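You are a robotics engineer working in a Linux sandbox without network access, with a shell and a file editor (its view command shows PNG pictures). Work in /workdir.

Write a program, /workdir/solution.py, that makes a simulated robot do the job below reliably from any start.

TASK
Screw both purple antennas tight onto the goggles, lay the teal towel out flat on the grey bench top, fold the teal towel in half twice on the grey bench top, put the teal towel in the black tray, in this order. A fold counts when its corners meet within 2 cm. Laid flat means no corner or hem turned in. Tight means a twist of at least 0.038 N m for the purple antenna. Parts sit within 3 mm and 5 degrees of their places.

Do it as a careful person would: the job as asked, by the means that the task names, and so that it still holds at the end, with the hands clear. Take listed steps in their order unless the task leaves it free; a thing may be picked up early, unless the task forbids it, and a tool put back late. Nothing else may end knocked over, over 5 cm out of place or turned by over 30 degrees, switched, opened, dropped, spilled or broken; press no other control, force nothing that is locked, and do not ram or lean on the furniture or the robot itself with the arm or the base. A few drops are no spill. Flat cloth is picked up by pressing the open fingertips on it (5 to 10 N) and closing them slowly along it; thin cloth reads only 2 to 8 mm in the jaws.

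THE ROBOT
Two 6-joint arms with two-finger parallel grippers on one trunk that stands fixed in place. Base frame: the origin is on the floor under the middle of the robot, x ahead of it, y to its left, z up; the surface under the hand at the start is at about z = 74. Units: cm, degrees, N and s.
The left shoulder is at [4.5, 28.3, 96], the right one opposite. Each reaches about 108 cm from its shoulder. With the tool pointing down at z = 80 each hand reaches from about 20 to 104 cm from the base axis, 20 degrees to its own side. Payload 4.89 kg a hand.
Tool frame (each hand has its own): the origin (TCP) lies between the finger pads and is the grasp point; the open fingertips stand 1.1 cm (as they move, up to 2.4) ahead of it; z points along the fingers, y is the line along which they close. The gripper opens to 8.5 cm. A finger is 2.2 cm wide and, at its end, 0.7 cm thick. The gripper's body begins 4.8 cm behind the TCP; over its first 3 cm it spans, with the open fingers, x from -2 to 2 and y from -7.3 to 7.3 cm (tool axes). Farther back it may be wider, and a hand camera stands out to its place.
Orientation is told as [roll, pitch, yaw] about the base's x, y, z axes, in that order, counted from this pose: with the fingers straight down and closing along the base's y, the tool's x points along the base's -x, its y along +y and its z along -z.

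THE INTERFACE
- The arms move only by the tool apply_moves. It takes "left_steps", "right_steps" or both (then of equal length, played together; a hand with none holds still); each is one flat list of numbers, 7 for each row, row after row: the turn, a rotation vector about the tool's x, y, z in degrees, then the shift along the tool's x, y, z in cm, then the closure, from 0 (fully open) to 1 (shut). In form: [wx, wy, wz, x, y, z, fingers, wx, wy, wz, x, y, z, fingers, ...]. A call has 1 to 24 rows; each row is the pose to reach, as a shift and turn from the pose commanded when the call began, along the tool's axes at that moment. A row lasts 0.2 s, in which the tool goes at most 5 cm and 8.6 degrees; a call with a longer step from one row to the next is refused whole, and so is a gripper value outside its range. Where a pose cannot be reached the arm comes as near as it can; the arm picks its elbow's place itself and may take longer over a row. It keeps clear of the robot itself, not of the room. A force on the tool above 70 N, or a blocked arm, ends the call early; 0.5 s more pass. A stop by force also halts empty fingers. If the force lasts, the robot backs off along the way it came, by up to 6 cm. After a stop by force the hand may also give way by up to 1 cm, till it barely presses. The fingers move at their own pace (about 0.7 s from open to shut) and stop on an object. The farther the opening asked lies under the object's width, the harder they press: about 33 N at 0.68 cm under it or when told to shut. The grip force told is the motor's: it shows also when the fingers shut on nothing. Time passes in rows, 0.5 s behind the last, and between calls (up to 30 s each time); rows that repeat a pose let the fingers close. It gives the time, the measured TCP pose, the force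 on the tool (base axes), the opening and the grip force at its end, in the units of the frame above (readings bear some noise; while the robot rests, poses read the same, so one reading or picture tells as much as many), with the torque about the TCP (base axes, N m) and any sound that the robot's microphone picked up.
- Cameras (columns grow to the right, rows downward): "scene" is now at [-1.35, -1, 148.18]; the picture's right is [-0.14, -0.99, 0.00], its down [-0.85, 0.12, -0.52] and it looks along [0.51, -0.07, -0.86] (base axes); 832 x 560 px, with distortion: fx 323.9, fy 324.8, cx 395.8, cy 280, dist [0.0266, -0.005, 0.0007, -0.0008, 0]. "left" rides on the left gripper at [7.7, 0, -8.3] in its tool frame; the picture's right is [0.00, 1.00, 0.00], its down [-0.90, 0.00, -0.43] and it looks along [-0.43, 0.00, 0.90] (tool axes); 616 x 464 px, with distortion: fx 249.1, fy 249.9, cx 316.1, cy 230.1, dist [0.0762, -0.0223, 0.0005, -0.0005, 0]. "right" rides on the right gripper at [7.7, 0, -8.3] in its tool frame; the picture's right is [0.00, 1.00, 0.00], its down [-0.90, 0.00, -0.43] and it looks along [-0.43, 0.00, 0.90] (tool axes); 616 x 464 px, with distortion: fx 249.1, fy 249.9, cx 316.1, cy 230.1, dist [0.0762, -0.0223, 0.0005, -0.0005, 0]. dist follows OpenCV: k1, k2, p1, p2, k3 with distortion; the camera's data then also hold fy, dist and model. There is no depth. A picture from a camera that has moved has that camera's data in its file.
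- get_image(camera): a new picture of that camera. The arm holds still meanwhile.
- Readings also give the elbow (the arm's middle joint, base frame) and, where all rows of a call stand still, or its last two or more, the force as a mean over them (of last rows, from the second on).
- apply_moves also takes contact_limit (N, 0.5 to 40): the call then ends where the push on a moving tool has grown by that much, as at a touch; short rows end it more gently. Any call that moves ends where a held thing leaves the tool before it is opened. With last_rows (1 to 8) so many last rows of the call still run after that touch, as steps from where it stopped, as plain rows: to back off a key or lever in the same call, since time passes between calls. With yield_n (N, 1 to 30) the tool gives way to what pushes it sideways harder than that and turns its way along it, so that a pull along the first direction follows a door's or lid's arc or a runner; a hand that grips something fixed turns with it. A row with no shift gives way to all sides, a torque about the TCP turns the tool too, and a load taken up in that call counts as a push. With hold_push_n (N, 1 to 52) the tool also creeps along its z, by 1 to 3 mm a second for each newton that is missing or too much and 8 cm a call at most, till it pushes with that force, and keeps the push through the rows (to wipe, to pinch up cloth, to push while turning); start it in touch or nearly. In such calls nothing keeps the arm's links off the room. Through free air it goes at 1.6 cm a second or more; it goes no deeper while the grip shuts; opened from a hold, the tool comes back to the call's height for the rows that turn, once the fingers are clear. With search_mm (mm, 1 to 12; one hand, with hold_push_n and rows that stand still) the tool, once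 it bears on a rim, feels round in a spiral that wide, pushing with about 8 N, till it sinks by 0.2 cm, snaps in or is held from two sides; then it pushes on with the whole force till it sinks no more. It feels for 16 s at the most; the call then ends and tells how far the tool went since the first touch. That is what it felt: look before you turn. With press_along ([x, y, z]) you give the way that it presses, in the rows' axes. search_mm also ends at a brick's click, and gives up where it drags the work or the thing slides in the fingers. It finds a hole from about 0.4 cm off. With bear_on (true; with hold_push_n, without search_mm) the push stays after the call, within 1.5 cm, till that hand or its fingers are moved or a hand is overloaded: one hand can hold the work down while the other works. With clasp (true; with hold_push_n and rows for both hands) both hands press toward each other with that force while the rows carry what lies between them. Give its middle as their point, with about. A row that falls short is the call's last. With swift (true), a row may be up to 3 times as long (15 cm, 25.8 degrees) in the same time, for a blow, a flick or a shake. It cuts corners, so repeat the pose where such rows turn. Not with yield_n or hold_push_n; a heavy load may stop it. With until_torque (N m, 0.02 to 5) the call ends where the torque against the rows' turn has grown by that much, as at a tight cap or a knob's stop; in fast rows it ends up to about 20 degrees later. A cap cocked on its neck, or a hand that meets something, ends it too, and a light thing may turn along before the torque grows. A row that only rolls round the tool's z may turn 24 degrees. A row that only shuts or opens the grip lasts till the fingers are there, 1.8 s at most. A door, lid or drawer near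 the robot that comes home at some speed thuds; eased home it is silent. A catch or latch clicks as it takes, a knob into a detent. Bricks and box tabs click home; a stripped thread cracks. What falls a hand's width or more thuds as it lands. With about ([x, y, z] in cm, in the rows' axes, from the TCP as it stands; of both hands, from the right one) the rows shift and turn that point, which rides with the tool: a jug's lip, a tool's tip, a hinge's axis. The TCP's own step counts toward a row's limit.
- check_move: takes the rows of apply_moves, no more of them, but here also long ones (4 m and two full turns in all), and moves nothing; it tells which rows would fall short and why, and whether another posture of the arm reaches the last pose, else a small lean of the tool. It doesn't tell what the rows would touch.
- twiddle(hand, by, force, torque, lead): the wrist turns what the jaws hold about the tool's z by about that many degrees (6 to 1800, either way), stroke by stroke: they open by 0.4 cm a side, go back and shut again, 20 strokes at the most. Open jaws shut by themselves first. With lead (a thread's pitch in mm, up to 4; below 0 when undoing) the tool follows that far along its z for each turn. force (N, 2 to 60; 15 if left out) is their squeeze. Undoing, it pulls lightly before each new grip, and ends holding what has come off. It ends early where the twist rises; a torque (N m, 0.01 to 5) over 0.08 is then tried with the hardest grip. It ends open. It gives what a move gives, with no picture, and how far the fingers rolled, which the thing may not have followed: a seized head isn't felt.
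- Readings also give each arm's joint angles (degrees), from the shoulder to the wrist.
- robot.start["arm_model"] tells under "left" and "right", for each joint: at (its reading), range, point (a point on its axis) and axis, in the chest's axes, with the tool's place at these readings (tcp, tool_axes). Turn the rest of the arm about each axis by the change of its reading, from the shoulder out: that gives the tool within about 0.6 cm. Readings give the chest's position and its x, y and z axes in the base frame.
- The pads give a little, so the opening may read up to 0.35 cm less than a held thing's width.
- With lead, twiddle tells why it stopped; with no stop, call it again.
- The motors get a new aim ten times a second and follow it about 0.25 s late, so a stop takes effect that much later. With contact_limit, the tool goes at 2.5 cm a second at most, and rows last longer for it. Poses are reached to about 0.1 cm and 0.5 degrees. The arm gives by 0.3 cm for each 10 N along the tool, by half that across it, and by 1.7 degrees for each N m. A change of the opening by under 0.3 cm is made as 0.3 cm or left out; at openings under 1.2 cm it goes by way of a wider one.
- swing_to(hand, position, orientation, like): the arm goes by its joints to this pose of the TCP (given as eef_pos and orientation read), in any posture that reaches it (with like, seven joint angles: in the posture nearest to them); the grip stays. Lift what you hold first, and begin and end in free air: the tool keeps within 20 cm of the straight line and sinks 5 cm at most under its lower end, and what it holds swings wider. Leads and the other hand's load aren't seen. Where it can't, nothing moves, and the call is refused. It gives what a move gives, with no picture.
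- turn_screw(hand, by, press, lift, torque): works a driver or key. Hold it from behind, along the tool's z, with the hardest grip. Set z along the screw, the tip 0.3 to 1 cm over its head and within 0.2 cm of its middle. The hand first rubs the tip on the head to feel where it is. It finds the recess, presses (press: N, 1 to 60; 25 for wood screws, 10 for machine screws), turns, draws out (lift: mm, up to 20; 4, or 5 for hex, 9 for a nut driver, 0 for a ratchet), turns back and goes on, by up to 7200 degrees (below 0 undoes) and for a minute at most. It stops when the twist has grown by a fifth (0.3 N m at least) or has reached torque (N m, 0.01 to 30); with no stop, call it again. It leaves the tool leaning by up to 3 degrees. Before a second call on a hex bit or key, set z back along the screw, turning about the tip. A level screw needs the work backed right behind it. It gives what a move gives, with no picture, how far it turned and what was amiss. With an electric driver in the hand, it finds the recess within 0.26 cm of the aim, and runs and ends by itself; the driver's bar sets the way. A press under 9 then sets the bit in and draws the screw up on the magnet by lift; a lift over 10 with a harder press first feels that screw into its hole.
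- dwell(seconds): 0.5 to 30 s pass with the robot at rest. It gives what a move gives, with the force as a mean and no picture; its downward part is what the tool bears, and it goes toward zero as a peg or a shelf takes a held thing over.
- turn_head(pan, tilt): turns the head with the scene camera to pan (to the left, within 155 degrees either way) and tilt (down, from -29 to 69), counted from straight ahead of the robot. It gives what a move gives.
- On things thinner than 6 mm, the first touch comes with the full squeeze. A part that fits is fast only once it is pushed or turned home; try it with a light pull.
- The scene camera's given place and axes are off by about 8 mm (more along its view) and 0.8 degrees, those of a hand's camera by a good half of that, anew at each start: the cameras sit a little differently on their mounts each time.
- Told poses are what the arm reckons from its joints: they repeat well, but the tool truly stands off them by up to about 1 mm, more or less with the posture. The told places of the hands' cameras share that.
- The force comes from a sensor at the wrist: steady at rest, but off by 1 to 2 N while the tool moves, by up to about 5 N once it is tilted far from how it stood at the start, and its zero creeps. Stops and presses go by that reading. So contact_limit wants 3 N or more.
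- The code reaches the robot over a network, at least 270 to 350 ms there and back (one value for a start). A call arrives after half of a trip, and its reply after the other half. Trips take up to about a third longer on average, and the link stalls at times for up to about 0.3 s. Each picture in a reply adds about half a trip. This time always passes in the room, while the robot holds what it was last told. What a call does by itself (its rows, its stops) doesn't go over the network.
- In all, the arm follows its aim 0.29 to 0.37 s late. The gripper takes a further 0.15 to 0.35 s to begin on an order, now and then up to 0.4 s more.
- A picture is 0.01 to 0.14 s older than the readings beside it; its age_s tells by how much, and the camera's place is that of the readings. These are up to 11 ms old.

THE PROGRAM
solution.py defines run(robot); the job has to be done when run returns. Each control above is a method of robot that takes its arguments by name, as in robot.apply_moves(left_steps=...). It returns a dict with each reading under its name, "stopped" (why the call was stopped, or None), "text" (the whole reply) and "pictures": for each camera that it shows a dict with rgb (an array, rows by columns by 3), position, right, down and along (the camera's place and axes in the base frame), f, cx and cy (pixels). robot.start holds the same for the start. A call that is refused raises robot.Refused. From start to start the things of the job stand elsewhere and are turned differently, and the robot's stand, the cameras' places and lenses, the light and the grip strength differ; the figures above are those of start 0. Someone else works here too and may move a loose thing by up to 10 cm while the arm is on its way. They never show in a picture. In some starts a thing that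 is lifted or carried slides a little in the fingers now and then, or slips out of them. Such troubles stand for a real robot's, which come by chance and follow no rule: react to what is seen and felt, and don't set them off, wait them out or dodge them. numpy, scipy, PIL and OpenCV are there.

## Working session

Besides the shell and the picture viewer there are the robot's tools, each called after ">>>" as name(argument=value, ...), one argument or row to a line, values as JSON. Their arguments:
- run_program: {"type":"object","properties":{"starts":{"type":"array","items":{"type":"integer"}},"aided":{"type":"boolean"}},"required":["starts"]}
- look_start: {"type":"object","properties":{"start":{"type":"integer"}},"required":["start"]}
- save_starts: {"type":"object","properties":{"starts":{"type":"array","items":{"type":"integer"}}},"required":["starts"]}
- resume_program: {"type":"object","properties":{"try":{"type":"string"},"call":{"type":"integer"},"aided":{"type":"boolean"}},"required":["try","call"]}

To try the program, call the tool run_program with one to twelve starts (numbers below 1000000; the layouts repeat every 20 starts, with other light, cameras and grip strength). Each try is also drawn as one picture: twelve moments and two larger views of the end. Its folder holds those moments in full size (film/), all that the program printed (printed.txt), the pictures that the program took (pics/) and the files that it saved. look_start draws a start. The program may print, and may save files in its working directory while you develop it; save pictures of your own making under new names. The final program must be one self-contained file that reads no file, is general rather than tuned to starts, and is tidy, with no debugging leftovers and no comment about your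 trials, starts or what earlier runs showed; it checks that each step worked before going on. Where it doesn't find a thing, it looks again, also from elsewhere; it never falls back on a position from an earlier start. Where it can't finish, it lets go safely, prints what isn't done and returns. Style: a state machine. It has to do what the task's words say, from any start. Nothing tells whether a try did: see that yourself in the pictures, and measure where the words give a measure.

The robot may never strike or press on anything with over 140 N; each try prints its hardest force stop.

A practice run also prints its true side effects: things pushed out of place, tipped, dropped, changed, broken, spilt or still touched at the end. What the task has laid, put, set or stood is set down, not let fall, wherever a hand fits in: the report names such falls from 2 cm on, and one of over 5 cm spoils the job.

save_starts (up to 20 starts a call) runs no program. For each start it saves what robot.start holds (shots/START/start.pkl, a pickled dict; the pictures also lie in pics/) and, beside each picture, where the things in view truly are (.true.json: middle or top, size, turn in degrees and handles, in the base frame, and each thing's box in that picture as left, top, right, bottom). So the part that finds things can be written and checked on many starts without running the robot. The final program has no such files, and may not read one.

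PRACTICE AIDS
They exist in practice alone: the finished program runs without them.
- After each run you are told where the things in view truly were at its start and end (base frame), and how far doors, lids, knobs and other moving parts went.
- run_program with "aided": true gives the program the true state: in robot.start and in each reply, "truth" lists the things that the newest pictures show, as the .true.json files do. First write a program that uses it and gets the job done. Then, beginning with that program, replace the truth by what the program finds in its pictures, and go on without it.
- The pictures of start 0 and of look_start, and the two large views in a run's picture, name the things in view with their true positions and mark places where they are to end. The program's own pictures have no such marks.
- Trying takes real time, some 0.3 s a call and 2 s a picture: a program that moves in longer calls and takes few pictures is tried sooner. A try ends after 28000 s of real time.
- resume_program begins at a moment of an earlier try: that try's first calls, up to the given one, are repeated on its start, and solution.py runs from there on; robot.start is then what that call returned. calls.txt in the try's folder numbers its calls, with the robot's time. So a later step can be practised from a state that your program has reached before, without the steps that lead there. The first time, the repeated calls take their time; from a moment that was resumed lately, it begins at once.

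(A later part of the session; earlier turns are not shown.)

```bash
cd /workdir && for s in 0 1 2 3 4 5 6 7 8 10 11 13; do echo "== $s"; grep -E '^(FOLD1|FOLD2|SETBACK|BEFORE|R |END|POST|BROKEN|STOWED|TAUT)' runs/070_start$s/log.txt | cut -c1-220; done; cat dev/util.py
```

```text
== 0
TAUT 49.2 -> 51.4 [0.8 1.  1.4] [0.4, 0.53]
TAUT 42.6 -> 43.5 [0.5 0.4 1.2 2.2] [0.29, 0.24]
TAUT 42.1 -> 43.0 [0.5 0.8 1.1 2.5] [0.36, 0.43]
FOLD1 Ln(-0.5 21.0 0.9) Lf(-0.4 20.4 0.3) Rn(0.7 -21.2 1.4) Rf(0.6 -22.7 0.9) m43.7 (0.53, 75.9)
FOLD2 C(-0.6 -0.3 0.3) D(-0.1 -0.2 0.8) B(0.9 -0.4 1.3) A(0.3 -0.7 2.4) max 1.5 (0.27, 77.9) F 0.9
BEFORE C(-1.6 -0.1 0.3) D(-1.1 -0.1 0.8) B(-0.1 -0.2 1.3) A(-0.7 -0.5 2.4) max 1.5 (0.27, 77.9) F 0.8
STOWED C(-1.4 1.2 2.1) D(-1.6 0.2 3.8) B(0.4 1.3 4.9) A(-1.0 0.3 5.8) max 2.3 (0.21, 80.7) F 0.7
R False {'side': 0, 'high': 1.6} 
END C(0.5 2.5 0.8) D(1.1 2.5 1.7) B(1.8 2.3 2.2) A(0.6 0.9 3.6) max 1.8 (0.23, 79.0) F 0.7
POST C(0.5 2.2 0.3) D(1.0 2.3 0.8) B(1.7 1.9 1.2) A(0.5 0.7 1.8) max 1.7 (0.24, 78.0) F 0.9
BEFORE C(-0.8 0.6 0.3) D(-0.3 0.7 0.8) B(0.4 0.4 1.2) A(-0.8 -0.9 1.8) max 1.7 (0.24, 78.0) F 1.0
STOWED C(-0.7 0.7 2.0) D(-0.1 0.5 2.6) B(0.9 0.4 3.9) A(-1.1 -0.6 3.9) max 2.2 (0.2, 80.0) F 0.8
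R False {'side': 1, 'high': 0.5} 
END C(0.3 1.5 1.5) D(0.4 0.9 2.5) B(1.4 0.7 3.2) A(-0.6 1.1 6.8) max 2.0 (0.23, 81.4) F 0.6
POST C(0.4 1.6 0.8) D(0.7 1.0 1.4) B(1.5 0.8 1.6) A(-1.4 2.8 15.3) max 3.5 (0.22, 89.3) F 1.0
BEFORE C(-0.2 1.5 0.7) D(0.2 0.9 1.4) B(1.0 0.8 1.6) A(-1.4 -1.6 2.3) max 3.4 (0.25, 78.4) F 0.5
STOWED C(-0.5 0.6 2.8) D(-0.0 0.4 3.2) B(1.0 0.5 5.0) A(-1.2 -0.7 3.9) max 2.5 (0.2, 81.5) F 0.7
R False {'side': 1, 'high': 1.6} 
END C(1.3 3.0 0.8) D(1.5 2.1 1.5) B(2.1 1.5 1.9) A(0.7 0.1 3.0) max 3.0 (0.23, 80.1) F 0.7
POST C(1.2 2.5 0.3) D(1.4 1.6 0.7) B(2.1 1.0 1.0) A(-0.1 -1.0 0.5) max 3.7 (0.25, 78.6) F 1.0
BEFORE C(-0.3 2.2 0.3) D(0.0 1.3 0.7) B(0.8 0.9 1.0) A(-1.0 -1.5 0.5) max 3.7 (0.25, 78.6) F 0.7
STOWED C(-0.4 1.0 1.8) D(-0.1 1.0 2.2) B(1.1 0.8 4.6) A(-0.8 -0.1 3.0) max 2.1 (0.21, 80.8) F 0.8
== 1
TAUT 46.2 -> 49.2 [0.2 0.9 1.1 1.6] [0.76, 0.76]
TAUT 38.8 -> 39.2 [-0.6  0.2  0.6] [0.47, 0.25]
SETBACK a move was stopped: stopped in row 4 (left hand): the held thing left the tool; the commanded pose is now the measured one t 188.7 [66.56, 31.04, 86.91] [0.2, 0.0, -86.4] F [-0.2, -0.4, -0.4] w 2.43 gf 0.0 stoppe
TAUT 50.9 -> 50.6 [0.2] [0.36, 0.25]
== 2
TAUT 49.4 -> 50.4 [0.1 0.6] [0.28, 0.48]
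TAUT 41.3 -> 43.2 [-0.2  0.4  0.4  0.4  0.8  1.2] [0.16, 0.48]
SETBACK a move was stopped: stopped in row 1 (right hand): the held thing left the tool; the commanded pose is now the measured one t 203.1 [37.44, 49.18, 107.76] [0.3, -0.1, -45.3] F [0.5, -0.4, -0.3] w 0.32 gf 7.6 stop
TAUT 47.9 -> 49.7 [-0.2  0.6  1. ] [0.48, 0.68]
== 3
TAUT 50.3 -> 51.3 [0.5 0.8] [0.24, 0.36]
TAUT 40.1 -> 42.0 [0.2 0.3 0.3 0.6 0.8 1.4] [0.2, 0.29]
TAUT 41.9 -> 42.8 [-0.4  0.   0.6  1.9] [0.24, 0.53]
FOLD1 Ln(-0.6 21.1 0.7) Lf(-1.0 20.5 0.3) Rn(1.1 -21.2 1.3) Rf(1.4 -22.6 0.3) m43.7 (0.52, 75.8)
FOLD2 C(-0.6 -0.6 0.3) D(-0.1 -0.2 0.7) B(0.5 -1.1 1.2) A(-0.6 -1.2 2.4) max 1.2 (0.26, 77.8) F 1.6
BEFORE C(-1.3 0.1 0.3) D(-0.8 0.4 0.7) B(-0.2 -0.5 1.2) A(-1.3 -0.5 2.4) max 1.2 (0.26, 77.8) F 0.2
STOWED C(-1.0 0.5 2.2) D(-0.8 0.3 3.0) B(0.3 1.1 3.3) A(-0.2 1.6 5.3) max 1.4 (0.2, 80.0) F 0.7
R False {'side': 1, 'high': 1.0, 'shift': -1.2} 
END C(-2.4 -0.3 0.3) D(-2.8 -0.5 1.0) B(-1.8 -0.7 2.6) A(-1.7 0.7 6.9) max 1.6 (0.22, 81.9) F 0.5
POST C(-2.4 -0.4 0.3) D(-2.7 -0.7 0.7) B(-2.4 -1.2 1.8) A(-1.2 3.5 14.5) max 4.9 (0.21, 88.5) F 0.5
BEFORE C(-0.2 1.4 0.3) D(-0.5 1.0 0.7) B(0.0 0.5 1.2) A(-0.4 -0.6 1.6) max 2.0 (0.23, 78.5) F 0.3
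STOWED C(-0.9 0.3 1.9) D(-0.1 0.7 3.1) B(0.2 1.1 3.9) A(-0.0 0.1 6.3) max 1.4 (0.19, 81.6) F 0.6
R False {'side': 0, 'high': 1.6} 
END C(-1.2 0.7 0.3) D(-2.0 -0.1 1.7) B(-0.9 0.1 2.8) A(-0.3 -0.4 4.8) max 1.7 (0.21, 80.3) F 0.6
POST C(-0.6 0.9 0.3) D(-1.2 0.3 0.6) B(0.6 1.2 0.6) A(0.7 0.5 1.6) max 2.0 (0.22, 78.9) F 0.4
BEFORE C(-1.5 -0.0 0.3) D(-2.1 -0.6 0.6) B(-0.3 0.4 0.6) A(-0.2 -0.3 1.6) max 2.0 (0.22, 78.9) F 0.5
STOWED C(-0.7 0.6 0.7) D(-0.7 -0.3 3.5) B(-0.0 -0.2 3.4) A(0.9 0.7 4.3) max 1.9 (0.18, 80.6) F 0.4
R False {'side': 1, 'high': 0.5} 
END C(-1.1 -0.0 1.9) D(-1.1 0.3 4.9) B(0.3 0.7 4.5) A(0.9 1.1 5.8) max 2.3 (0.19, 82.3) F 0.5
POST C(-1.5 -2.9 1.9) D(-1.1 1.9 13.1) B(0.7 2.3 12.6) A(0.8 2.8 14.3) max 6.1 (0.18, 89.9) F 0.9
BEFORE C(-3.7 -2.0 1.0) D(-5.8 -2.4 4.0) B(-1.3 -0.6 3.6) A(-1.2 -0.5 5.0) max 5.0 (0.21, 81.7) F 0.4
STOWED C(-1.3 -0.9 3.2) D(-2.9 1.2 7.4) B(-1.4 0.6 7.3) A(-1.5 1.3 7.1) max 2.6 (0.18, 83.6) F 0.5
== 4
TAUT 49.4 -> 50.4 [0.1 0.6] [0.28, 0.44]
TAUT 41.1 -> 41.5 [0.2 0.5 1.4] [0.28, 0.28]
SETBACK a move was stopped: stopped in row 11 (left hand): the held thing left the tool; the commanded pose is now the measured one t 165.7 [37.53, 37.29, 107.87] [0.3, -0.2, -46.7] F [-0.2, 0.0, 0.3] w 0.00 gf 29.2 stop
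SETBACK a corner of the towel is not where it was t 232.3 [49.83, 18.54, 87.07] [0.0, -0.4, 36.0] F [0.0, -0.2, 0.2] w 5.41 gf 0.0  t 232.3 [45.0, -39.83, 104.01] [-0.2, 0.0, -0.2] F [-0.3, -0.6, 0.5] w 8.51 gf 0.1  [([7
== 5
TAUT 50.1 -> 51.1 [0.1 0.5] [0.35, 0.24]
TAUT 41.0 -> 42.4 [ 0.1  0.  -0.2  0.6  1.2] [0.32, 0.27]
TAUT 42.5 -> 42.9 [-0.5  0.   1.7] [0.24, 0.27]
FOLD1 Ln(-1.0 21.2 0.9) Lf(-0.7 20.7 0.3) Rn(0.9 -21.2 1.3) Rf(1.2 -22.4 0.4) m43.7 (0.51, 75.9)
FOLD2 C(-0.7 -0.3 0.3) D(-0.1 -0.6 0.9) B(-0.1 -0.5 1.4) A(-1.8 -0.3 2.5) max 1.6 (0.26, 77.5) F 1.9
BEFORE C(-0.9 -0.2 0.3) D(-0.4 -0.5 0.9) B(-0.4 -0.4 1.4) A(-2.0 -0.2 2.5) max 1.6 (0.26, 77.5) F 0.5
STOWED C(-0.7 0.7 2.6) D(-0.7 0.1 3.3) B(-0.4 0.3 4.7) A(-1.7 1.2 4.9) max 1.6 (0.21, 80.0) F 1.4
R False {'side': 1, 'high': 0.5} 
END C(0.4 1.8 1.0) D(0.7 1.6 1.6) B(0.6 1.5 2.2) A(-0.7 1.4 2.9) max 1.4 (0.24, 77.7) F 1.0
POST C(0.5 1.8 0.5) D(0.8 1.6 1.1) B(0.7 1.5 1.7) A(-0.7 1.3 2.2) max 1.5 (0.24, 77.7) F 1.5
BEFORE C(-0.5 0.1 0.5) D(-0.2 -0.1 1.1) B(-0.3 -0.2 1.7) A(-1.7 -0.4 2.2) max 1.5 (0.24, 77.7) F 1.0
STOWED C(-0.3 0.2 3.0) D(0.1 0.2 4.0) B(0.3 0.2 5.5) A(-1.3 0.7 5.4) max 1.7 (0.2, 81.2) F 0.6
R False {'side': 1, 'high': 1.6} 
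END C(-0.2 0.4 1.9) D(1.1 1.3 2.7) B(0.9 0.6 3.7) A(-2.3 3.0 9.1) max 4.0 (0.22, 83.1) F 0.4
POST C(0.3 1.0 0.7) D(1.2 1.8 1.5) B(0.9 0.8 2.0) A(-4.5 5.5 15.5) max 7.2 (0.21, 89.5) F 1.0
BEFORE C(-0.3 0.9 0.7) D(0.5 1.6 1.1) B(0.5 0.8 1.9) A(-2.4 -1.7 2.1) max 4.4 (0.24, 78.3) F 0.8
STOWED C(-0.4 -0.3 2.6) D(0.3 0.5 2.7) B(1.0 1.1 3.9) A(-1.4 0.3 2.8) max 2.5 (0.2, 81.2) F 0.3
R False {'side': 1, 'high': 1.0, 'shift': -1.2} 
END C(0.6 0.5 0.5) D(1.3 1.3 1.0) B(1.3 0.7 1.5) A(-1.6 -1.0 1.6) max 3.7 (0.24, 78.8) F 0.6
POST C(0.3 -0.1 0.6) D(1.1 1.2 0.7) B(1.4 0.4 1.2) A(-2.0 -1.8 1.4) max 4.3 (0.25, 78.0) F 0.5
BEFORE C(0.3 0.6 0.6) D(0.8 2.1 0.7) B(1.2 1.4 1.2) A(-1.6 -1.6 1.4) max 4.3 (0.25, 78.0) F 0.9
STOWED C(-0.1 -0.5 4.0) D(-0.1 0.3 4.1) B(0.4 0.8 5.6) A(-1.7 0.6 4.3) max 2.1 (0.2, 82.1) F 0.7
== 6
TAUT 47.5 -> 50.5 [0.2 0.8 1.2 1.4] [0.36, 0.36]
TAUT 39.0 -> 39.9 [0.6 0.4 0.9 1.6] [0.48, 0.24]
TAUT 42.3 -> 42.7 [0.5 1.  2.2] [0.24, 0.48]
FOLD1 Ln(0.2 21.0 0.8) Lf(-0.0 20.5 0.3) Rn(0.4 -21.1 1.2) Rf(0.3 -22.8 0.3) m43.8 (0.52, 76.0)
FOLD2 C(-0.4 -0.6 0.3) D(-0.1 -0.3 0.8) B(0.7 0.0 1.1) A(-0.4 -0.3 2.1) max 1.2 (0.27, 77.5) F 0.9
BEFORE C(-0.9 -0.4 0.3) D(-0.6 -0.1 0.8) B(0.1 0.1 1.1) A(-0.9 -0.1 2.1) max 1.2 (0.27, 77.5) F 1.1
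STOWED C(-0.7 0.8 2.0) D(-0.2 1.1 2.9) B(-1.2 1.6 6.4) A(-1.7 1.4 6.7) max 1.5 (0.19, 81.1) F 0.7
R False {'side': 1, 'high': 1.6} 
END C(-0.2 2.6 0.3) D(0.6 2.9 0.7) B(1.1 3.4 1.3) A(0.4 2.8 2.0) max 1.5 (0.22, 78.6) F 0.3
POST C(-0.2 2.5 0.3) D(0.7 2.6 0.8) B(1.2 3.2 1.1) A(0.6 2.6 1.8) max 1.6 (0.22, 78.4) F 0.3
BEFORE C(-1.6 -0.6 0.3) D(-0.7 -0.6 0.8) B(-0.1 -0.1 1.1) A(-0.8 -0.6 1.8) max 1.6 (0.22, 78.4) F 1.3
STOWED C(-0.0 1.2 1.2) D(-0.6 0.2 4.2) B(-0.3 1.0 6.0) A(-0.7 0.7 6.3) max 1.2 (0.19, 81.0) F 0.7
R False {'side': 1, 'high': 1.0, 'shift': -1.2} 
END C(-1.5 0.1 0.3) D(-0.6 0.5 0.5) B(0.3 1.3 0.8) A(0.1 1.3 2.0) max 2.2 (0.21, 78.7) F 0.9
POST C(-1.8 -0.0 0.3) D(-0.8 0.2 0.5) B(0.3 1.0 0.7) A(-0.0 1.1 1.5) max 2.3 (0.22, 78.6) F 0.9
BEFORE C(-2.0 -1.0 0.3) D(-1.0 -0.7 0.5) B(0.1 0.1 0.7) A(-0.2 0.2 1.5) max 2.3 (0.22, 78.6) F 0.7
STOWED C(-1.1 0.1 1.2) D(-1.3 -0.8 3.8) B(0.2 0.1 4.7) A(-0.0 0.6 5.8) max 1.9 (0.19, 81.6) F 0.6
R False {'side': 0, 'high': 1.6} 
END C(-1.9 0.3 0.3) D(-1.9 -0.8 0.8) B(-0.1 0.3 1.4) A(-0.7 0.9 7.2) max 2.1 (0.21, 82.1) F 0.8
POST C(-2.5 -0.4 0.3) D(-2.8 -1.4 0.9) B(-0.8 -0.2 0.4) A(-1.0 2.6 14.3) max 4.4 (0.21, 88.5) F 0.7
BEFORE C(-0.9 0.1 0.3) D(-0.9 -1.0 0.9) B(0.7 0.7 0.5) A(-7.1 -3.1 2.7) max 8.7 (0.22, 80.4) F 0.5
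STOWED C(-0.6 0.2 1.2) D(-1.3 -0.6 3.0) B(0.6 0.7 3.4) A(-23.4 7.2 4.7) max 24.9 (0.21, 79.8) F 1.2
== 7
TAUT 48.5 -> 50.7 [0.8 1.2 1. ] [0.6, 0.33]
TAUT 42.1 -> 43.0 [0.1 0.5 0.8 1.4] [0.25, 0.33]
TAUT 42.1 -> 42.5 [0.6 1.2 1.8] [0.45, 0.2]
FOLD1 Ln(1.7 21.5 1.0) Lf(1.5 20.0 0.3) Rn(-2.0 -20.0 1.0) Rf(-2.7 -22.2 0.8) m43.9 (0.52, 76.2)
FOLD2 C(-1.0 -0.5 0.3) D(0.2 0.0 0.8) B(-0.0 0.2 1.4) A(0.5 -0.1 1.9) max 1.5 (0.26, 77.3) F 1.1
BEFORE C(-1.7 -0.6 0.3) D(-0.5 -0.1 0.8) B(-0.7 0.0 1.4) A(-0.3 -0.2 1.9) max 1.5 (0.26, 77.3) F 0.3
STOWED C(-1.6 0.7 0.5) D(0.0 0.9 2.1) B(-0.8 0.7 2.7) A(-0.6 1.3 3.0) max 1.6 (0.21, 79.8) F 0.5
R False {'side': 1, 'high': 1.0, 'shift': -1.2} 
END C(0.4 2.7 0.3) D(-0.9 1.0 0.4) B(-0.8 1.1 1.0) A(-0.1 1.0 1.1) max 2.1 (0.24, 78.2) F 0.2
POST C(0.4 2.7 0.3) D(-0.7 1.0 0.3) B(-0.5 1.0 0.9) A(0.3 0.9 1.0) max 2.0 (0.24, 78.0) F 0.1
BEFORE C(-0.4 1.2 0.3) D(-1.5 -0.5 0.3) B(-1.3 -0.5 0.9) A(-0.5 -0.6 1.0) max 2.0 (0.24, 78.0) F 0.4
STOWED C(-1.0 0.8 2.9) D(-1.2 0.1 3.5) B(-1.2 0.2 4.6) A(-0.4 -0.5 6.8) max 1.4 (0.2, 81.7) F 0.6
R False {'side': 0, 'high': 1.6} 
END C(0.7 3.3 0.3) D(-1.6 0.2 0.3) B(-1.0 0.4 0.6) A(0.3 0.4 0.9) max 3.9 (0.24, 78.5) F 0.4
POST C(0.8 3.3 0.3) D(-1.5 0.0 0.3) B(-1.0 0.2 0.6) A(0.4 0.1 0.9) max 4.0 (0.25, 78.2) F 0.2
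BEFORE C(-0.3 2.8 0.3) D(-2.0 -0.8 0.3) B(-1.5 -0.5 0.6) A(-0.1 -0.4 0.9) max 4.0 (0.25, 78.2) F 0.2
STOWED C(-1.1 1.8 0.9) D(-1.1 1.2 0.8) B(-1.5 0.5 2.0) A(-0.3 -0.8 4.4) max 2.7 (0.2, 80.5) F 0.4
R False {'side': 1, 'high': 0.5} 
END C(0.2 3.7 1.1) D(-1.1 0.8 1.3) B(-1.5 0.9 5.2) A(-0.4 0.6 4.9) max 3.3 (0.23, 81.6) F 0.3
POST C(0.1 3.6 0.8) D(-1.3 0.8 0.8) B(-1.5 2.5 12.8) A(-0.4 1.5 13.5) max 3.1 (0.2, 88.7) F 0.5
BEFORE C(3.9 8.5 0.3) D(4.1 5.1 0.4) B(-3.2 -0.2 0.3) A(-0.2 -0.9 0.3) max 11.3 (0.22, 80.4) F 0.6
STOWED C(-7.9 30.4 0.3) D(-6.2 32.8 0.3) B(-2.3 2.0 2.6) A(-1.3 0.6 2.4) max 32.6 (0.3, 81.7) F 0.2
== 8
TAUT 49.1 -> 51.3 [0.3 0.6 1. ] [0.35, 0.35]
TAUT 42.5 -> 42.9 [-0.1  0.4  0.9] [0.2, 0.47]
TAUT 40.4 -> 40.8 [0.8 1.8 3.1] [0.68, 0.6]
TAUT 42.4 -> 43.3 [-0.3 -0.1  0.7  1.4] [0.25, 0.28]
TAUT 41.0 -> 41.4 [0.4 1.  2. ] [0.28, 0.6]
TAUT 42.5 -> 42.9 [0.1 0.8 2. ] [0.33, 0.25]
FOLD1 Ln(1.4 21.1 1.0) Lf(1.4 20.8 0.3) Rn(-0.8 -21.3 0.9) Rf(-0.8 -22.6 0.3) m43.8 (0.52, 76.1)
FOLD2 C(-0.6 -0.4 0.3) D(-0.3 -0.3 1.0) B(-0.3 -0.7 1.6) A(-2.0 -0.7 2.2) max 1.8 (0.28, 77.1) F 1.6
BEFORE C(-0.5 0.2 0.3) D(-0.2 0.3 1.0) B(-0.2 -0.1 1.6) A(-1.9 -0.2 2.2) max 1.8 (0.28, 77.1) F 1.1
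STOWED C(-0.4 1.0 1.6) D(-0.5 1.2 3.7) B(-1.8 1.1 5.7) A(-2.5 1.9 4.9) max 2.3 (0.22, 80.7) F 0.7
== 10
TAUT 48.4 -> 50.6 [0.6 0.6 1. ] [0.52, 0.44]
TAUT 42.0 -> 43.4 [0.2 0.4 0.5 0.8 1.7] [0.21, 0.44]
TAUT 42.1 -> 42.5 [0.2 0.6 1.5] [0.29, 0.23]
FOLD1 Ln(1.0 21.0 1.1) Lf(1.0 20.6 0.4) Rn(-0.5 -21.1 1.0) Rf(-0.7 -22.6 0.7) m43.6 (0.52, 75.9)
FOLD2 C(-0.3 -0.5 0.3) D(-0.0 -0.4 0.9) B(0.9 -0.1 1.2) A(-0.1 -0.9 2.0) max 1.3 (0.27, 78.2) F 1.3
BEFORE C(-1.1 -0.6 0.3) D(-0.8 -0.5 0.9) B(0.1 -0.2 1.2) A(-0.9 -1.0 2.0) max 1.3 (0.27, 78.2) F 0.1
STOWED C(-1.1 0.5 1.7) D(-0.4 0.5 2.7) B(-0.1 0.9 4.5) A(-1.2 0.6 3.3) max 1.1 (0.21, 79.4) F 0.1
R False {'side': 1, 'high': 1.6} 
END C(1.0 3.1 0.3) D(-0.1 1.2 0.8) B(0.8 2.4 0.9) A(0.2 1.8 1.7) max 2.2 (0.25, 78.3) F 0.2
POST C(1.2 3.1 0.3) D(0.1 1.2 0.8) B(1.1 2.3 0.9) A(0.9 1.9 1.7) max 2.2 (0.25, 77.8) F 0.3
BEFORE C(0.1 0.7 0.3) D(-1.2 -1.1 0.8) B(-0.1 -0.1 0.9) A(-0.3 -0.5 1.7) max 2.2 (0.25, 77.8) F 0.3
STOWED C(0.2 1.4 1.2) D(-0.8 -0.5 2.0) B(-0.3 0.1 4.1) A(-0.4 -0.1 5.1) max 2.1 (0.2, 80.7) F 0.2
R False {'side': 1, 'high': 1.0, 'shift': -1.2} 
END C(0.4 1.9 0.3) D(-0.6 0.5 0.3) B(0.4 1.0 1.2) A(0.6 0.8 2.4) max 1.7 (0.23, 79.0) F 0.1
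POST C(0.5 1.5 0.3) D(-0.4 -0.1 0.6) B(0.9 0.8 0.6) A(1.1 0.8 1.4) max 1.8 (0.24, 78.3) F 0.0
BEFORE C(-0.6 0.4 0.3) D(-1.4 -1.2 0.6) B(-0.2 -0.3 0.6) A(0.0 -0.2 1.4) max 1.8 (0.24, 78.3) F 1.0
STOWED C(-0.8 1.2 1.6) D(-0.2 -0.6 4.4) B(0.2 0.4 4.3) A(0.4 0.3 5.8) max 1.9 (0.19, 81.8) F 0.9
R False {'side': 0, 'high': 1.6} 
END C(-1.5 0.3 0.8) D(-0.6 -0.7 3.2) B(-0.0 -0.1 2.8) A(0.7 1.7 6.8) max 2.7 (0.21, 83.0) F 0.8
POST C(-1.7 0.1 0.3) D(-0.1 -0.4 0.9) B(0.4 -0.0 0.6) A(-0.3 4.0 11.5) max 4.4 (0.19, 88.1) F 0.8
BEFORE C(-1.9 -0.7 0.5) D(-0.6 -1.4 1.2) B(-0.1 -1.0 0.9) A(-14.9 -0.1 0.8) max 14.8 (0.22, 79.4) F 0.5
STOWED C(-1.3 0.5 2.0) D(-0.1 0.0 3.7) B(0.1 1.0 3.5) A(-19.6 5.9 3.8) max 20.4 (0.19, 80.3) F 0.7
== 11
TAUT 49.0 -> 51.2 [0.1 0.7 0.9] [0.31, 0.55]
TAUT 41.5 -> 42.9 [0.1 0.4 0.7 1.  1.4] [0.2, 0.23]
TAUT 42.3 -> 42.7 [0.2 0.7 1.8] [0.35, 0.23]
FOLD1 Ln(1.0 20.9 1.0) Lf(0.8 20.5 0.3) Rn(-0.6 -21.3 0.9) Rf(-0.7 -22.6 0.3) m43.5 (0.51, 76.0)
FOLD2 C(-0.6 -0.6 0.3) D(-0.2 -0.4 1.0) B(-0.0 -0.7 1.6) A(-1.3 -0.8 2.2) max 1.3 (0.28, 77.4) F 1.0
BEFORE C(-0.6 -0.2 0.3) D(-0.2 -0.0 1.0) B(-0.0 -0.3 1.6) A(-1.3 -0.3 2.2) max 1.3 (0.28, 77.4) F 0.3
STOWED C(-1.4 0.0 1.4) D(-0.5 0.5 2.6) B(-0.2 0.5 3.3) A(-1.3 0.7 3.9) max 1.3 (0.21, 79.3) F 1.0
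R False {'side': 1, 'high': 1.0, 'shift': -1.2} 
END C(0.1 1.7 0.3) D(0.4 1.9 1.0) B(0.2 1.2 1.3) A(-0.7 1.0 2.0) max 1.4 (0.24, 78.1) F 0.9
POST C(0.2 1.7 0.3) D(0.5 1.9 0.8) B(0.3 1.1 1.2) A(-0.6 0.8 1.8) max 1.6 (0.24, 77.9) F 0.9
BEFORE C(-0.1 0.2 0.3) D(0.2 0.4 0.8) B(0.0 -0.4 1.2) A(-0.9 -0.7 1.8) max 1.6 (0.24, 77.9) F 0.6
STOWED C(-0.6 0.7 2.2) D(-0.0 0.9 3.4) B(-0.3 0.1 5.5) A(-1.0 0.1 5.1) max 1.3 (0.19, 81.6) F 0.6
R False {'side': 0, 'high': 1.6} 
END C(-0.7 1.3 0.3) D(-0.2 1.0 1.2) B(-0.0 0.2 2.5) A(-0.6 0.3 3.2) max 1.3 (0.22, 78.8) F 0.7
POST C(-0.8 1.2 0.3) D(-0.2 0.6 0.7) B(-0.2 0.0 1.1) A(-0.7 -0.1 1.7) max 1.3 (0.23, 78.4) F 0.7
BEFORE C(-0.8 0.6 0.3) D(-0.2 0.0 0.7) B(-0.1 -0.6 1.1) A(-0.6 -0.7 1.7) max 1.3 (0.23, 78.4) F 0.5
STOWED C(-1.2 1.0 0.9) D(-0.4 0.8 2.1) B(-0.0 0.1 3.7) A(-0.6 -0.5 5.4) max 1.6 (0.2, 80.6) F 0.7
R False {'side': 1, 'high': 0.5} 
END C(-1.4 1.6 0.3) D(-0.3 1.0 1.0) B(-1.0 0.2 4.1) A(-1.0 0.6 5.5) max 1.5 (0.22, 82.0) F 1.0
POST C(-1.4 1.7 0.3) D(0.3 1.5 0.3) B(-0.0 1.5 13.0) A(0.5 3.0 14.1) max 2.3 (0.18, 88.7) F 1.4
BROKEN
== 13
TAUT 49.5 -> 50.5 [0.4 0.9] [0.52, 0.48]
TAUT 51.5 -> 50.6 [-0.2] [0.43, 0.71]
TAUT 41.7 -> 42.6 [0.3 0.4 0.8 1.6] [0.36, 0.48]
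TAUT 41.2 -> 41.1 [2.8 4. ] [0.48, 0.6]
TAUT 42.4 -> 43.3 [0.3 0.3 1.3 2.8] [0.43, 0.24]
FOLD1 Ln(0.1 21.0 1.1) Lf(-0.1 20.4 0.3) Rn(-0.1 -21.4 1.0) Rf(0.4 -22.9 0.3) m43.9 (0.52, 76.0)
FOLD2 C(-0.7 -0.4 0.3) D(-0.1 -0.1 1.1) B(-0.6 -0.8 1.4) A(-2.0 -0.7 2.1) max 2.0 (0.26, 77.2) F 2.0
BEFORE C(-0.5 -0.0 0.3) D(0.1 0.3 1.1) B(-0.4 -0.4 1.4) A(-1.8 -0.2 2.1) max 2.0 (0.26, 77.2) F 1.0
STOWED C(-1.2 1.5 0.5) D(-0.5 1.2 5.3) B(-0.9 0.7 5.4) A(-2.0 1.3 5.2) max 1.5 (0.2, 80.8) F 0.4
R False {'side': 0, 'high': 1.6} 
END C(-0.5 1.5 0.3) D(1.3 2.6 1.1) B(0.7 2.2 1.4) A(-0.9 2.2 2.0) max 2.2 (0.24, 78.1) F 0.1
POST C(-0.5 1.4 0.3) D(1.4 2.7 0.9) B(0.7 2.0 1.1) A(-1.0 1.7 1.7) max 2.6 (0.24, 78.0) F 0.5
BEFORE C(-1.8 -1.1 0.3) D(0.1 0.1 0.9) B(-0.6 -0.6 1.1) A(-2.3 -0.8 1.7) max 2.6 (0.24, 78.0) F 1.4
STOWED C(-0.8 0.6 0.8) D(0.2 1.3 2.0) B(-0.3 0.8 4.3) A(-1.8 0.9 4.3) max 2.0 (0.2, 81.0) F 0.7

# ---- dev helpers
import pickle, os
def things(r, name):
    return [o for o in r.get("truth", []) if o["name"] == name]
def log(*a):
    with open("log.txt", "a") as f: print(*a, file=f)
def brief(A, h):
    r = A.reading
    return "t %.1f %s %s F %s w %.2f gf %.1f %s" % (r["t"], r[h + "_eef_pos"], r[h + "_orientation"], r[h + "_ft_force"], r[h + "_gripper_width"], r[h + "_grasp_force"], (r["stopped"] or "")[:150])
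def tw(A):
    t = things(A.reading, "teal towel")
    return (t[0]["own_corners"], t[0]["lies_open"], t[0]["top_z"]) if t else None
def ants(A):
    return [(o["centre"], o["yaw"], o["tilt"]) for o in things(A.reading, "purple antenna") + things(A.reading, "video goggles")]
def true_studs(A):
    return [(np.array(o["centre"][:2]) + k * 5.45 * heading(o["yaw"]) + 3.4 * heading(o["yaw"] - 90)).round(2) for o in things(A.reading, "video goggles") for k in (1, -1)]
def corners_now(A): return np.array(tw(A)[0])
class Rep:
    def __init__(s, A, origin, way, across):
        c = corners_now(A); s.A, s.o, s.w, s.a = A, origin, way, across
        u = (c[:, :2] - origin) @ way; i = np.argsort(-u); lo = sorted(i[:2], key=lambda k: c[k, 2]); hi = sorted(i[2:], key=lambda k: -c[k, 2])
        s.order = [lo[0], lo[1], hi[0], hi[1]]
    def __call__(s, name):
        c = corners_now(s.A); log(name, " ".join("%s(%.1f %.1f %.1f)" % (n, (c[i, :2] - s.o) @ s.w, (c[i, :2] - s.o) @ s.a, c[i, 2] - 74) for n, i in zip("CDBA", s.order)), "max %.1f" % spatial.distance.pdist(c[:, :2]).max(), tw(s.A)[1:], "F %.1f" % norm(s.A.force(LEFT)))
class Rep2:
    def __init__(s, A, layers):
        c = corners_now(A); s.A = A; i = np.argsort(-c[:, 1]); key = (lambda k: c[k, 0]) if layers == 1 else (lambda k: c[k, 2])
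        s.order = sorted(i[:2], key=key) + sorted(i[2:], key=key); s.names = ("Ln", "Lf", "Rn", "Rf") if layers == 1 else "CDAB"
        if layers == 2 and hasattr(A, "low"): s.order = sorted(i[:2], key=lambda k: k not in A.low) + sorted(i[2:], key=lambda k: k not in A.low)
    def __call__(s, name, origin=None):
        c = corners_now(s.A); o = c[:, :2].mean(axis=0) if origin is None else origin
        if name == "HANG" and s.names != "CDAB": s.A.low = list(np.argsort(c[:, 0])[:2])
        log(name, " ".join("%s(%.1f %.1f %.1f)" % (n, *(c[i, :2] - o), c[i, 2] - 74) for n, i in zip(s.names, s.order)), "m%.1f" % spatial.distance.pdist(c[:, :2]).max(), tw(s.A)[1:])
LAYOUTS = [[31.5, -10.3], [41.7, -35.2], [49.7, -9.7], [45.1, -24.2], [49.9, -23.1], [35.6, -13.6], [35.1, -13.2], [40.3, -16.4], [43.9, -14.4], [41.3, -12.8], [47.6, -18.3], [46.4, -28.5], [30.9, -9.5], [43.9, -18.8], [49.6, -26.7], [31.9, -14.1], [39.0, -25.7], [35.4, -25.6], [53.7, -29.3], [55.5, -4.1]]
def layout(s0): return int(np.argmin(np.linalg.norm(np.array(LAYOUTS) - things(s0, 'video goggles')[0]['centre'][:2], axis=1)))
def seen(t, tag):
    f = t.frame(); log("SEEN", tag, sides_of(f).round(1), "stray %.1f cut" % t.stray(f), t.distance(f).round(1), "creased %.1f area %.0f" % (t.creased(f), t.area), [round(h[0], 2) for h in t.long_hems()])
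```

```bash
cd /workdir && ls -lt dev/e*.py | awk '{print $8, $9, $5}' | head -60 | tr '\n' ';'; echo; for f in $(ls -tr dev/e*.py | tail -32); do echo "$f: $(grep -E '^(VAR|VS|RS|PS|SS|GS|    P = |def |    def )' $f | cut -c1-170 | tr '\n' '|' | cut -c1-420)"; done
```

```text
18:46 dev/e52.py 4390;18:26 dev/e51.py 6770;17:39 dev/e50.py 140;17:15 dev/e49.py 4292;17:04 dev/e48.py 1411;16:47 dev/e47.py 1184;16:26 dev/e45.py 1186;16:19 dev/e46.py 648;16:10 dev/e44.py 464;15:25 dev/e43.py 3703;14:53 dev/e42.py 1623;14:31 dev/e41.py 2142;13:37 dev/e40.py 10382;13:32 dev/e39.py 1664;13:07 dev/e38.py 6987;12:44 dev/e37.py 6394;12:24 dev/e36.py 707;12:05 dev/e35.py 2244;11:40 dev/e34.py 3200;11:13 dev/e33.py 2398;10:47 dev/e32.py 10498;10:28 dev/e31.py 9513;10:07 dev/e30.py 9863;09:49 dev/e29.py 9140;09:29 dev/e28.py 8723;09:10 dev/e27.py 9048;08:53 dev/e26.py 8770;08:37 dev/e25.py 8280;08:08 dev/e24.py 11426;07:43 dev/e23.py 8485;07:18 dev/e22.py 6673;06:55 dev/e21.py 2505;06:53 dev/e18.py 1290;06:39 dev/e20.py 316;06:17 dev/e19.py 2538;06:04 dev/e17.py 423;05:09 dev/e16.py 2751;05:00 dev/e15.py 1908;04:37 dev/e14.py 2690;04:31 dev/e13.py 1257;03:59 dev/e12.py 3049;03:36 dev/e11.py 3177;03:13 dev/e10.py 2579;02:46 dev/e9.py 2163;02:29 dev/e8.py 5171;02:14 dev/e7.py 2808;02:03 dev/e6.py 2130;01:58 dev/e5.py 1194;01:53 dev/e4.py 817;01:47 dev/e3.py 754;01:45 dev/e2.py 3019;01:41 dev/e1.py 1220;
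dev/e21.py: def recover(A, W):|def run(robot):|    P = dict(lean=((30, 45)[VAR % 2], (45, 53)[VAR // 2 % 2]), path=(((18, 13), (6, 4), (0, 2.0)), (((14, 7.5), (4, 3.2), (0, 2.2)), ((22, 10), (6, 5.5), (0, 2.2)), ((20,|
dev/e22.py: def recover(A, W):|def packet_corner(frame):|def sweep(W, frame, depth, shut):|def tamp(W, frame, over):|def stow_corner(W, frame, depth):|def hem_of(t, f):|def run(robot):|    P = dict(lean=(45, 45), path=(((18, 13), (6, 4), (0, 2.0)), ((20, 7), (14, 3.2), (0, 2.2))), bites=(1.6, (2.6, 3.4)[VAR % 2]), shift=((0.45, 0.8)[VAR // 2 % 2], 0.35)|
dev/e23.py: def recover(A, W):|def tips_of(t):|def hem_middle(t, a, b):|def lay(W, ends, way, yaws, stations):|    def pose(h, run, rise, lean):|def halve(W, t, length, hi):|def quarter(W, t, pre, bite, hi):|def stow_closed(W, t, near, depth):|def run(robot):|    P = dict(first=(TOWEL_LONG, TOWEL_SHORT)[VAR % 2], pre=(0, 1)[VAR // 2 % 2], hi=(80, 50, 80)[VAR // 4], bite=(1.8, 1.8, 3.2)[VAR // 4])|
dev/e24.py: def recover(A, W):|def tips_of(t):|def hem_middle(t, a, b):|def lay(W, ends, way, yaws, stations):|    def pose(h, run, rise, lean):|def halve(W, t, length, hi):|    def __init__(s, A, held_y=None):|    def __call__(s, name, origin=None):|def drape(W, t, length, layers, bite, lead):|def lean_in(A, h, position, yaw, opening):|def stow_four(W, t, near, depth):|def probe(A, robot):|def run(robot):|    P = dict(plan="MD"
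dev/e25.py: def recover(A, W):|def tips_of(t):|def drape(W, t):|def flip(W, t, tips):|    def loose(angle, radius):|    def creased(run, clearance): return W.shut_at(RIGHT, crease + run * way - 0.6 * min(1, run / 14) * across, clearance, yaws[RIGHT])|    def crease_now():|def lean_in(A, h, position, yaw, opening):|def stow_four(W, t, near, depth):|def run(robot):|    P = dict(r=(10.8, 11.5, 12.2)[VAR % 3], pre=(0, 20)[VAR // 3 %
dev/e26.py: def recover(A, W):|def tips_of(t):|def drape(W, t):|def flip(W, t, tips):|    def loose(angle, radius):|    def creased(run, clearance): return W.shut_at(RIGHT, crease + run * way + P["slack"] * min(1, run / 14) * across, clearance, yaws[RIGHT])|    def crease_now():|def lean_in(A, h, position, yaw, opening):|def stow_four(W, t, near, depth):|def run(robot):|    P = dict(r=11.2, pat=VAR % 3, inset=(2.4, 3.2)[VAR // 3
dev/e27.py: def recover(A, W):|def tips_of(t):|def drape(W, t):|def flip(W, t, tips):|    def loose(angle, radius):|    def creased(run, clearance): return W.shut_at(RIGHT, crease + run * way + P["slack"] * min(1, run / 14) * across, clearance, yaws[RIGHT])|    def crease_now():|def lean_in(A, h, position, yaw, opening):|def stow_four(W, t, near, depth):|def run(robot):|    P = dict(r=10.9, pat=0, inset=3.0, slack=0.0, s=0.8, dr
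dev/e28.py: def recover(A, W):|    def __init__(s, A):|    def __call__(s, name, origin=None):|def drape_long(W, t):|def drape_strip(W, t):|    def poses(place, clearance, line):|    def carry(stations, step=3.5):|def lean_in(A, h, position, yaw, opening):|def stow_four(W, t, near, depth):|def run(robot):|    P = dict(far=(28.5, 30.5)[VAR % 2], lean=(22, 30)[VAR // 2 % 2], bite=1.5, far2=(40, 36, 40)[VAR // 4], depth=3.2)|
dev/e29.py: def recover(A, W):|def tips_of(t):|def drape(W, t):|def flip(W, t, tips):|    def loose(angle, radius):|    def creased(run, clearance): return W.shut_at(RIGHT, crease + run * way + P["slack"] * min(1, run / 14) * across, clearance, yaws[RIGHT])|    def crease_now():|def lean_in(A, h, position, yaw, opening):|def stow_four(W, t, near, depth):|def run(robot):|    P = dict(lean=lean, r=11.2 + 0.5 * (VAR % 2), inset=3.0
dev/e30.py: def recover(A, W):|def tips_of(t):|def drape(W, t):|def flip(W, t, tips):|    def scene_tip():|    def loose(angle, radius):|    def creased(run, clearance): return W.shut_at(RIGHT, crease + run * way + P["slack"] * min(1, run / 14) * across, clearance, yaws[RIGHT])|    def crease_now():|def lean_in(A, h, position, yaw, opening):|def stow_four(W, t, near, depth):|def run(robot):|    P = dict(lean=50.0, r=r, inset=ins
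dev/e31.py: def recover(A, W):|def tips_of(t):|def drape(W, t):|def flip(W, t, tips):|    def loose(angle, radius):|    def creased(run, clearance): return W.shut_at(RIGHT, crease + run * way, clearance, yaws[RIGHT])|def stow_four(W, t, near, depth):|    def at_(place, clearance, tilt, d=0.0, opening=P["squeeze"]):|def run(robot):|    P = dict(over=(4.3, 3.6), bite=1.3, back=(-7.0, -4.0)[VAR // 2 % 2], s=1.0, taut=0.5, run=(21.0
dev/e32.py: def recover(A, W):|def tips_of(t):|def drape(W, t):|def flip(W, t, tips):|    def loose(angle, radius):|    def creased(run, clearance): return W.shut_at(RIGHT, crease + run * way, clearance, yaws[RIGHT])|def stow_four(W, t, near, depth):|    def at_(place, clearance, tilt, d=0.0, opening=0.0):|def run(robot):|    P = dict(over=(4.3, 3.6), bite=1.3, back=-4.0, s=(0.0, 0.4)[VAR // 6], taut=0.5, run=20.0, depth=(3.2, 4
dev/e33.py: def recover(A, W):|def run(robot):|    P = dict(s=0.5, bite=2.0, peel=(((-11, 4.5, 10), (-13, 4.5, 8.5)), ((-9, 4.5, 10.5),))[VAR % 2], depth=3.8, push=2.0)|
dev/e34.py: def recover(A, W):|def again(W, goal, way, h):|def run(robot):|    P = dict(s=0.7, bite=1.5, v=VAR % 3, depth=3.8, push=2.0)|
dev/e35.py: def recover(A, W):|def run(robot):|    P = dict(s=(0.6, 1.1)[VAR // 6], bite=2.0, lean=(65, 80)[VAR % 2], depth=3.8, push=2.0)|
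dev/e36.py: def run(robot):|    P = dict(s=1.1, bite=2.0, lean=70, depth=3.8, push=2.0)|
dev/e37.py:     def fold_once(self, towel):|    def fold_again(self, towel):|def recover(A, W):|def run(robot):|    P = dict(over=(0.3, -0.2)[VAR // 6], bite=2.0, lean=(0, 0, 45)[VAR % 3], hang_yaw=(90, 65, 90)[VAR % 3], depth=3.8, push=1.0)|
dev/e38.py:     def fold_once(self, towel):|    def turn_over(self, towel):|    def match_corners(self, towel, loose, goal, way, across):|def recover(A, W):|def run(robot):|    P = dict(s=(0.0, -0.5)[VAR // 6], bite=2.0, rebite=2.4, path=paths[VAR % 3], depth=3.8, push=1.0)|
dev/e39.py: def run(robot):|    def ok(goals):|    def pair(mid, line, span, z, leans, opens, yaws):|
dev/e40.py:     def fold_once(self, towel):|    def link_hands(self):|    def carry(self, stations, step=3.5):|    def fold_again(self, towel):|    def stow(self, towel, near):|def recover(A, W):|def run(robot):|    P = dict(s=(-0.3, 0.5)[VAR // 6], bite=(2.0, 1.5)[VAR % 2], depth=3.8, push=1.0)|
dev/e41.py: def run(robot):|    P = dict(push=(0, 3, 6)[[0, 1, 2, 6, 7, 8, 10, 11, 14, 15, 17, 19].index(layout(robot.start)) % 3], first=True); log(P)|
dev/e42.py: def run(robot):|    P = dict(s=0.5, b=-0.1, rel=rel, rel1=rel, rel2=(0.0, 2.0)[V // 6], sweep=sweep, bite=3.6 if sweep else 1.5, across=1.2, along=1.4, drapes=[2] + dr + [2], slack=5.0)|    def prepare():|    def spread(): return sp() if A.reading["t"] < 260 else None|    def stow(): return None|
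dev/e43.py: def st(run, c, aside=0, tilt=0, lean=0, more=0, twist=0): return np.array([run, c, aside, tilt, lean, more, twist], float)|def brush(**k): return [st(-8, H + 3, **k), st(-6, H - 3.5, **k), st(6, H - 7.5, **k), st(28, 23)]|def carry2(W, home, stations, step):|def run(robot):|    P = dict(s=(-0.2, 0.5)[V % 2], b=-0.4, bite=(1.5, 1.5, 2.4)[V % 3], across=1.0, along=1.0, slack=5.0)|    def drape(home):|    def prepare():
dev/e44.py: def run(robot):|    P = dict(inset=2.0, rinset=2.0, splay={LEFT: 20, RIGHT: 6}, depth=3.6, tilt=6.0, fixed=1.0, push=6.0, lean=0, end=-2.5, low=1.6, open=3.5, off=2.0, brush=1.6, drag=21|
dev/e46.py: def run(robot):|    P = dict(s=0.0, low=2.0, short=-0.1, across=-0.4, open=4.6, bite=3.8, slack=(4.0, 3.0, 4.0))|    def prepare():|
dev/e45.py: def run(robot):|    P = dict(s=(0.6, 0.6, 0.2, 0.9)[V % 4], low=(2.0, 2.8, 2.4)[V % 3], short=0.0, across=-0.4, open=4.6, bite=3.8, slack=(4.0, 3.0, 4.0), pat=V % 2)|    def prepare():|    def spread(): return sp() if A.reading["t"] < 200 else None|
dev/e47.py: def run(robot):|    P = dict(s=0.6, low=2.4, short=-0.5, across=-0.4, open=4.6, bite=3.8, slack=(4.0, 3.0, 4.0), pat=0)|
dev/e48.py: def run(robot):|    P = dict(s=0.6, low=(2.4, 2.8)[V % 2], short=-0.5, across=-0.4, open=4.6, bite=(3.8, 3.8, 3.0, 3.0, 3.8, 3.8, 3.8)[V % 7], slack=(4.0, 3.0, 4.0), pat=0,|    def prepare():|    def spread(): return sp() if A.reading["t"] < 200 else None|
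dev/e49.py: def cycle(W, inward, kind, post, bite):|    def leaning(place, clearance, lean):|    def tips(depth, z, w, order=None): return fingertips_at(at(end + (depth - bite) * inward, site.z + z), axes, w, order)|def run(robot):|    P = dict(s=(0.6, 0.9)[V % 2], low=2.6, short=-0.25, across=-0.4, open=(4.6, 4.6, 5.6, 5.6)[V % 4], slack=(4.0, 3.0, 4.0), pat=0)|    def prepare():|    def spread(): return sp() if A.reading["t"] 
dev/e50.py: def run(robot):|
dev/e51.py: def cs(A): return " ".join("(%.1f %.1f %.1f)" % (*c[:2], c[2] - 74) for c in corners_now(A))|    def pat(self, layers):|    def release(self, hands, opening=4.5):|    def nadir(self, hand, tip, yaw, tag):|    def cycle(self, towel, tray, R):|RS = [dict(), dict(shift=-1.8), dict(shift=1.5), dict(high=3.5, fast=1), dict(shift=-1.5, yaw=15), dict(shift=-1.5, yaw=-15)]|def run(robot):|    P = dict(pat=V % 3, run=(2.0, 2.
dev/e52.py: def cs(A): return " ".join("(%.1f %.1f %.1f)" % (*c[:2], c[2] - 74) for c in corners_now(A))|    def cycle(self, towel, tray, R):|RS = [dict(side=0, high=1.6), dict(side=1, high=0.5), dict(side=1, high=1.6), dict(side=1, high=1.0, shift=-1.2)]|def run(robot):|    P = {}; V = [0, 1, 2, 3, 4, 5, 6, 7, 8, 9, 10, 11, 13, 14, 15, 16, 17, 18, 19, 12].index(V)|    def prepare():|    def spread(): return sp() if A.reading["t
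```

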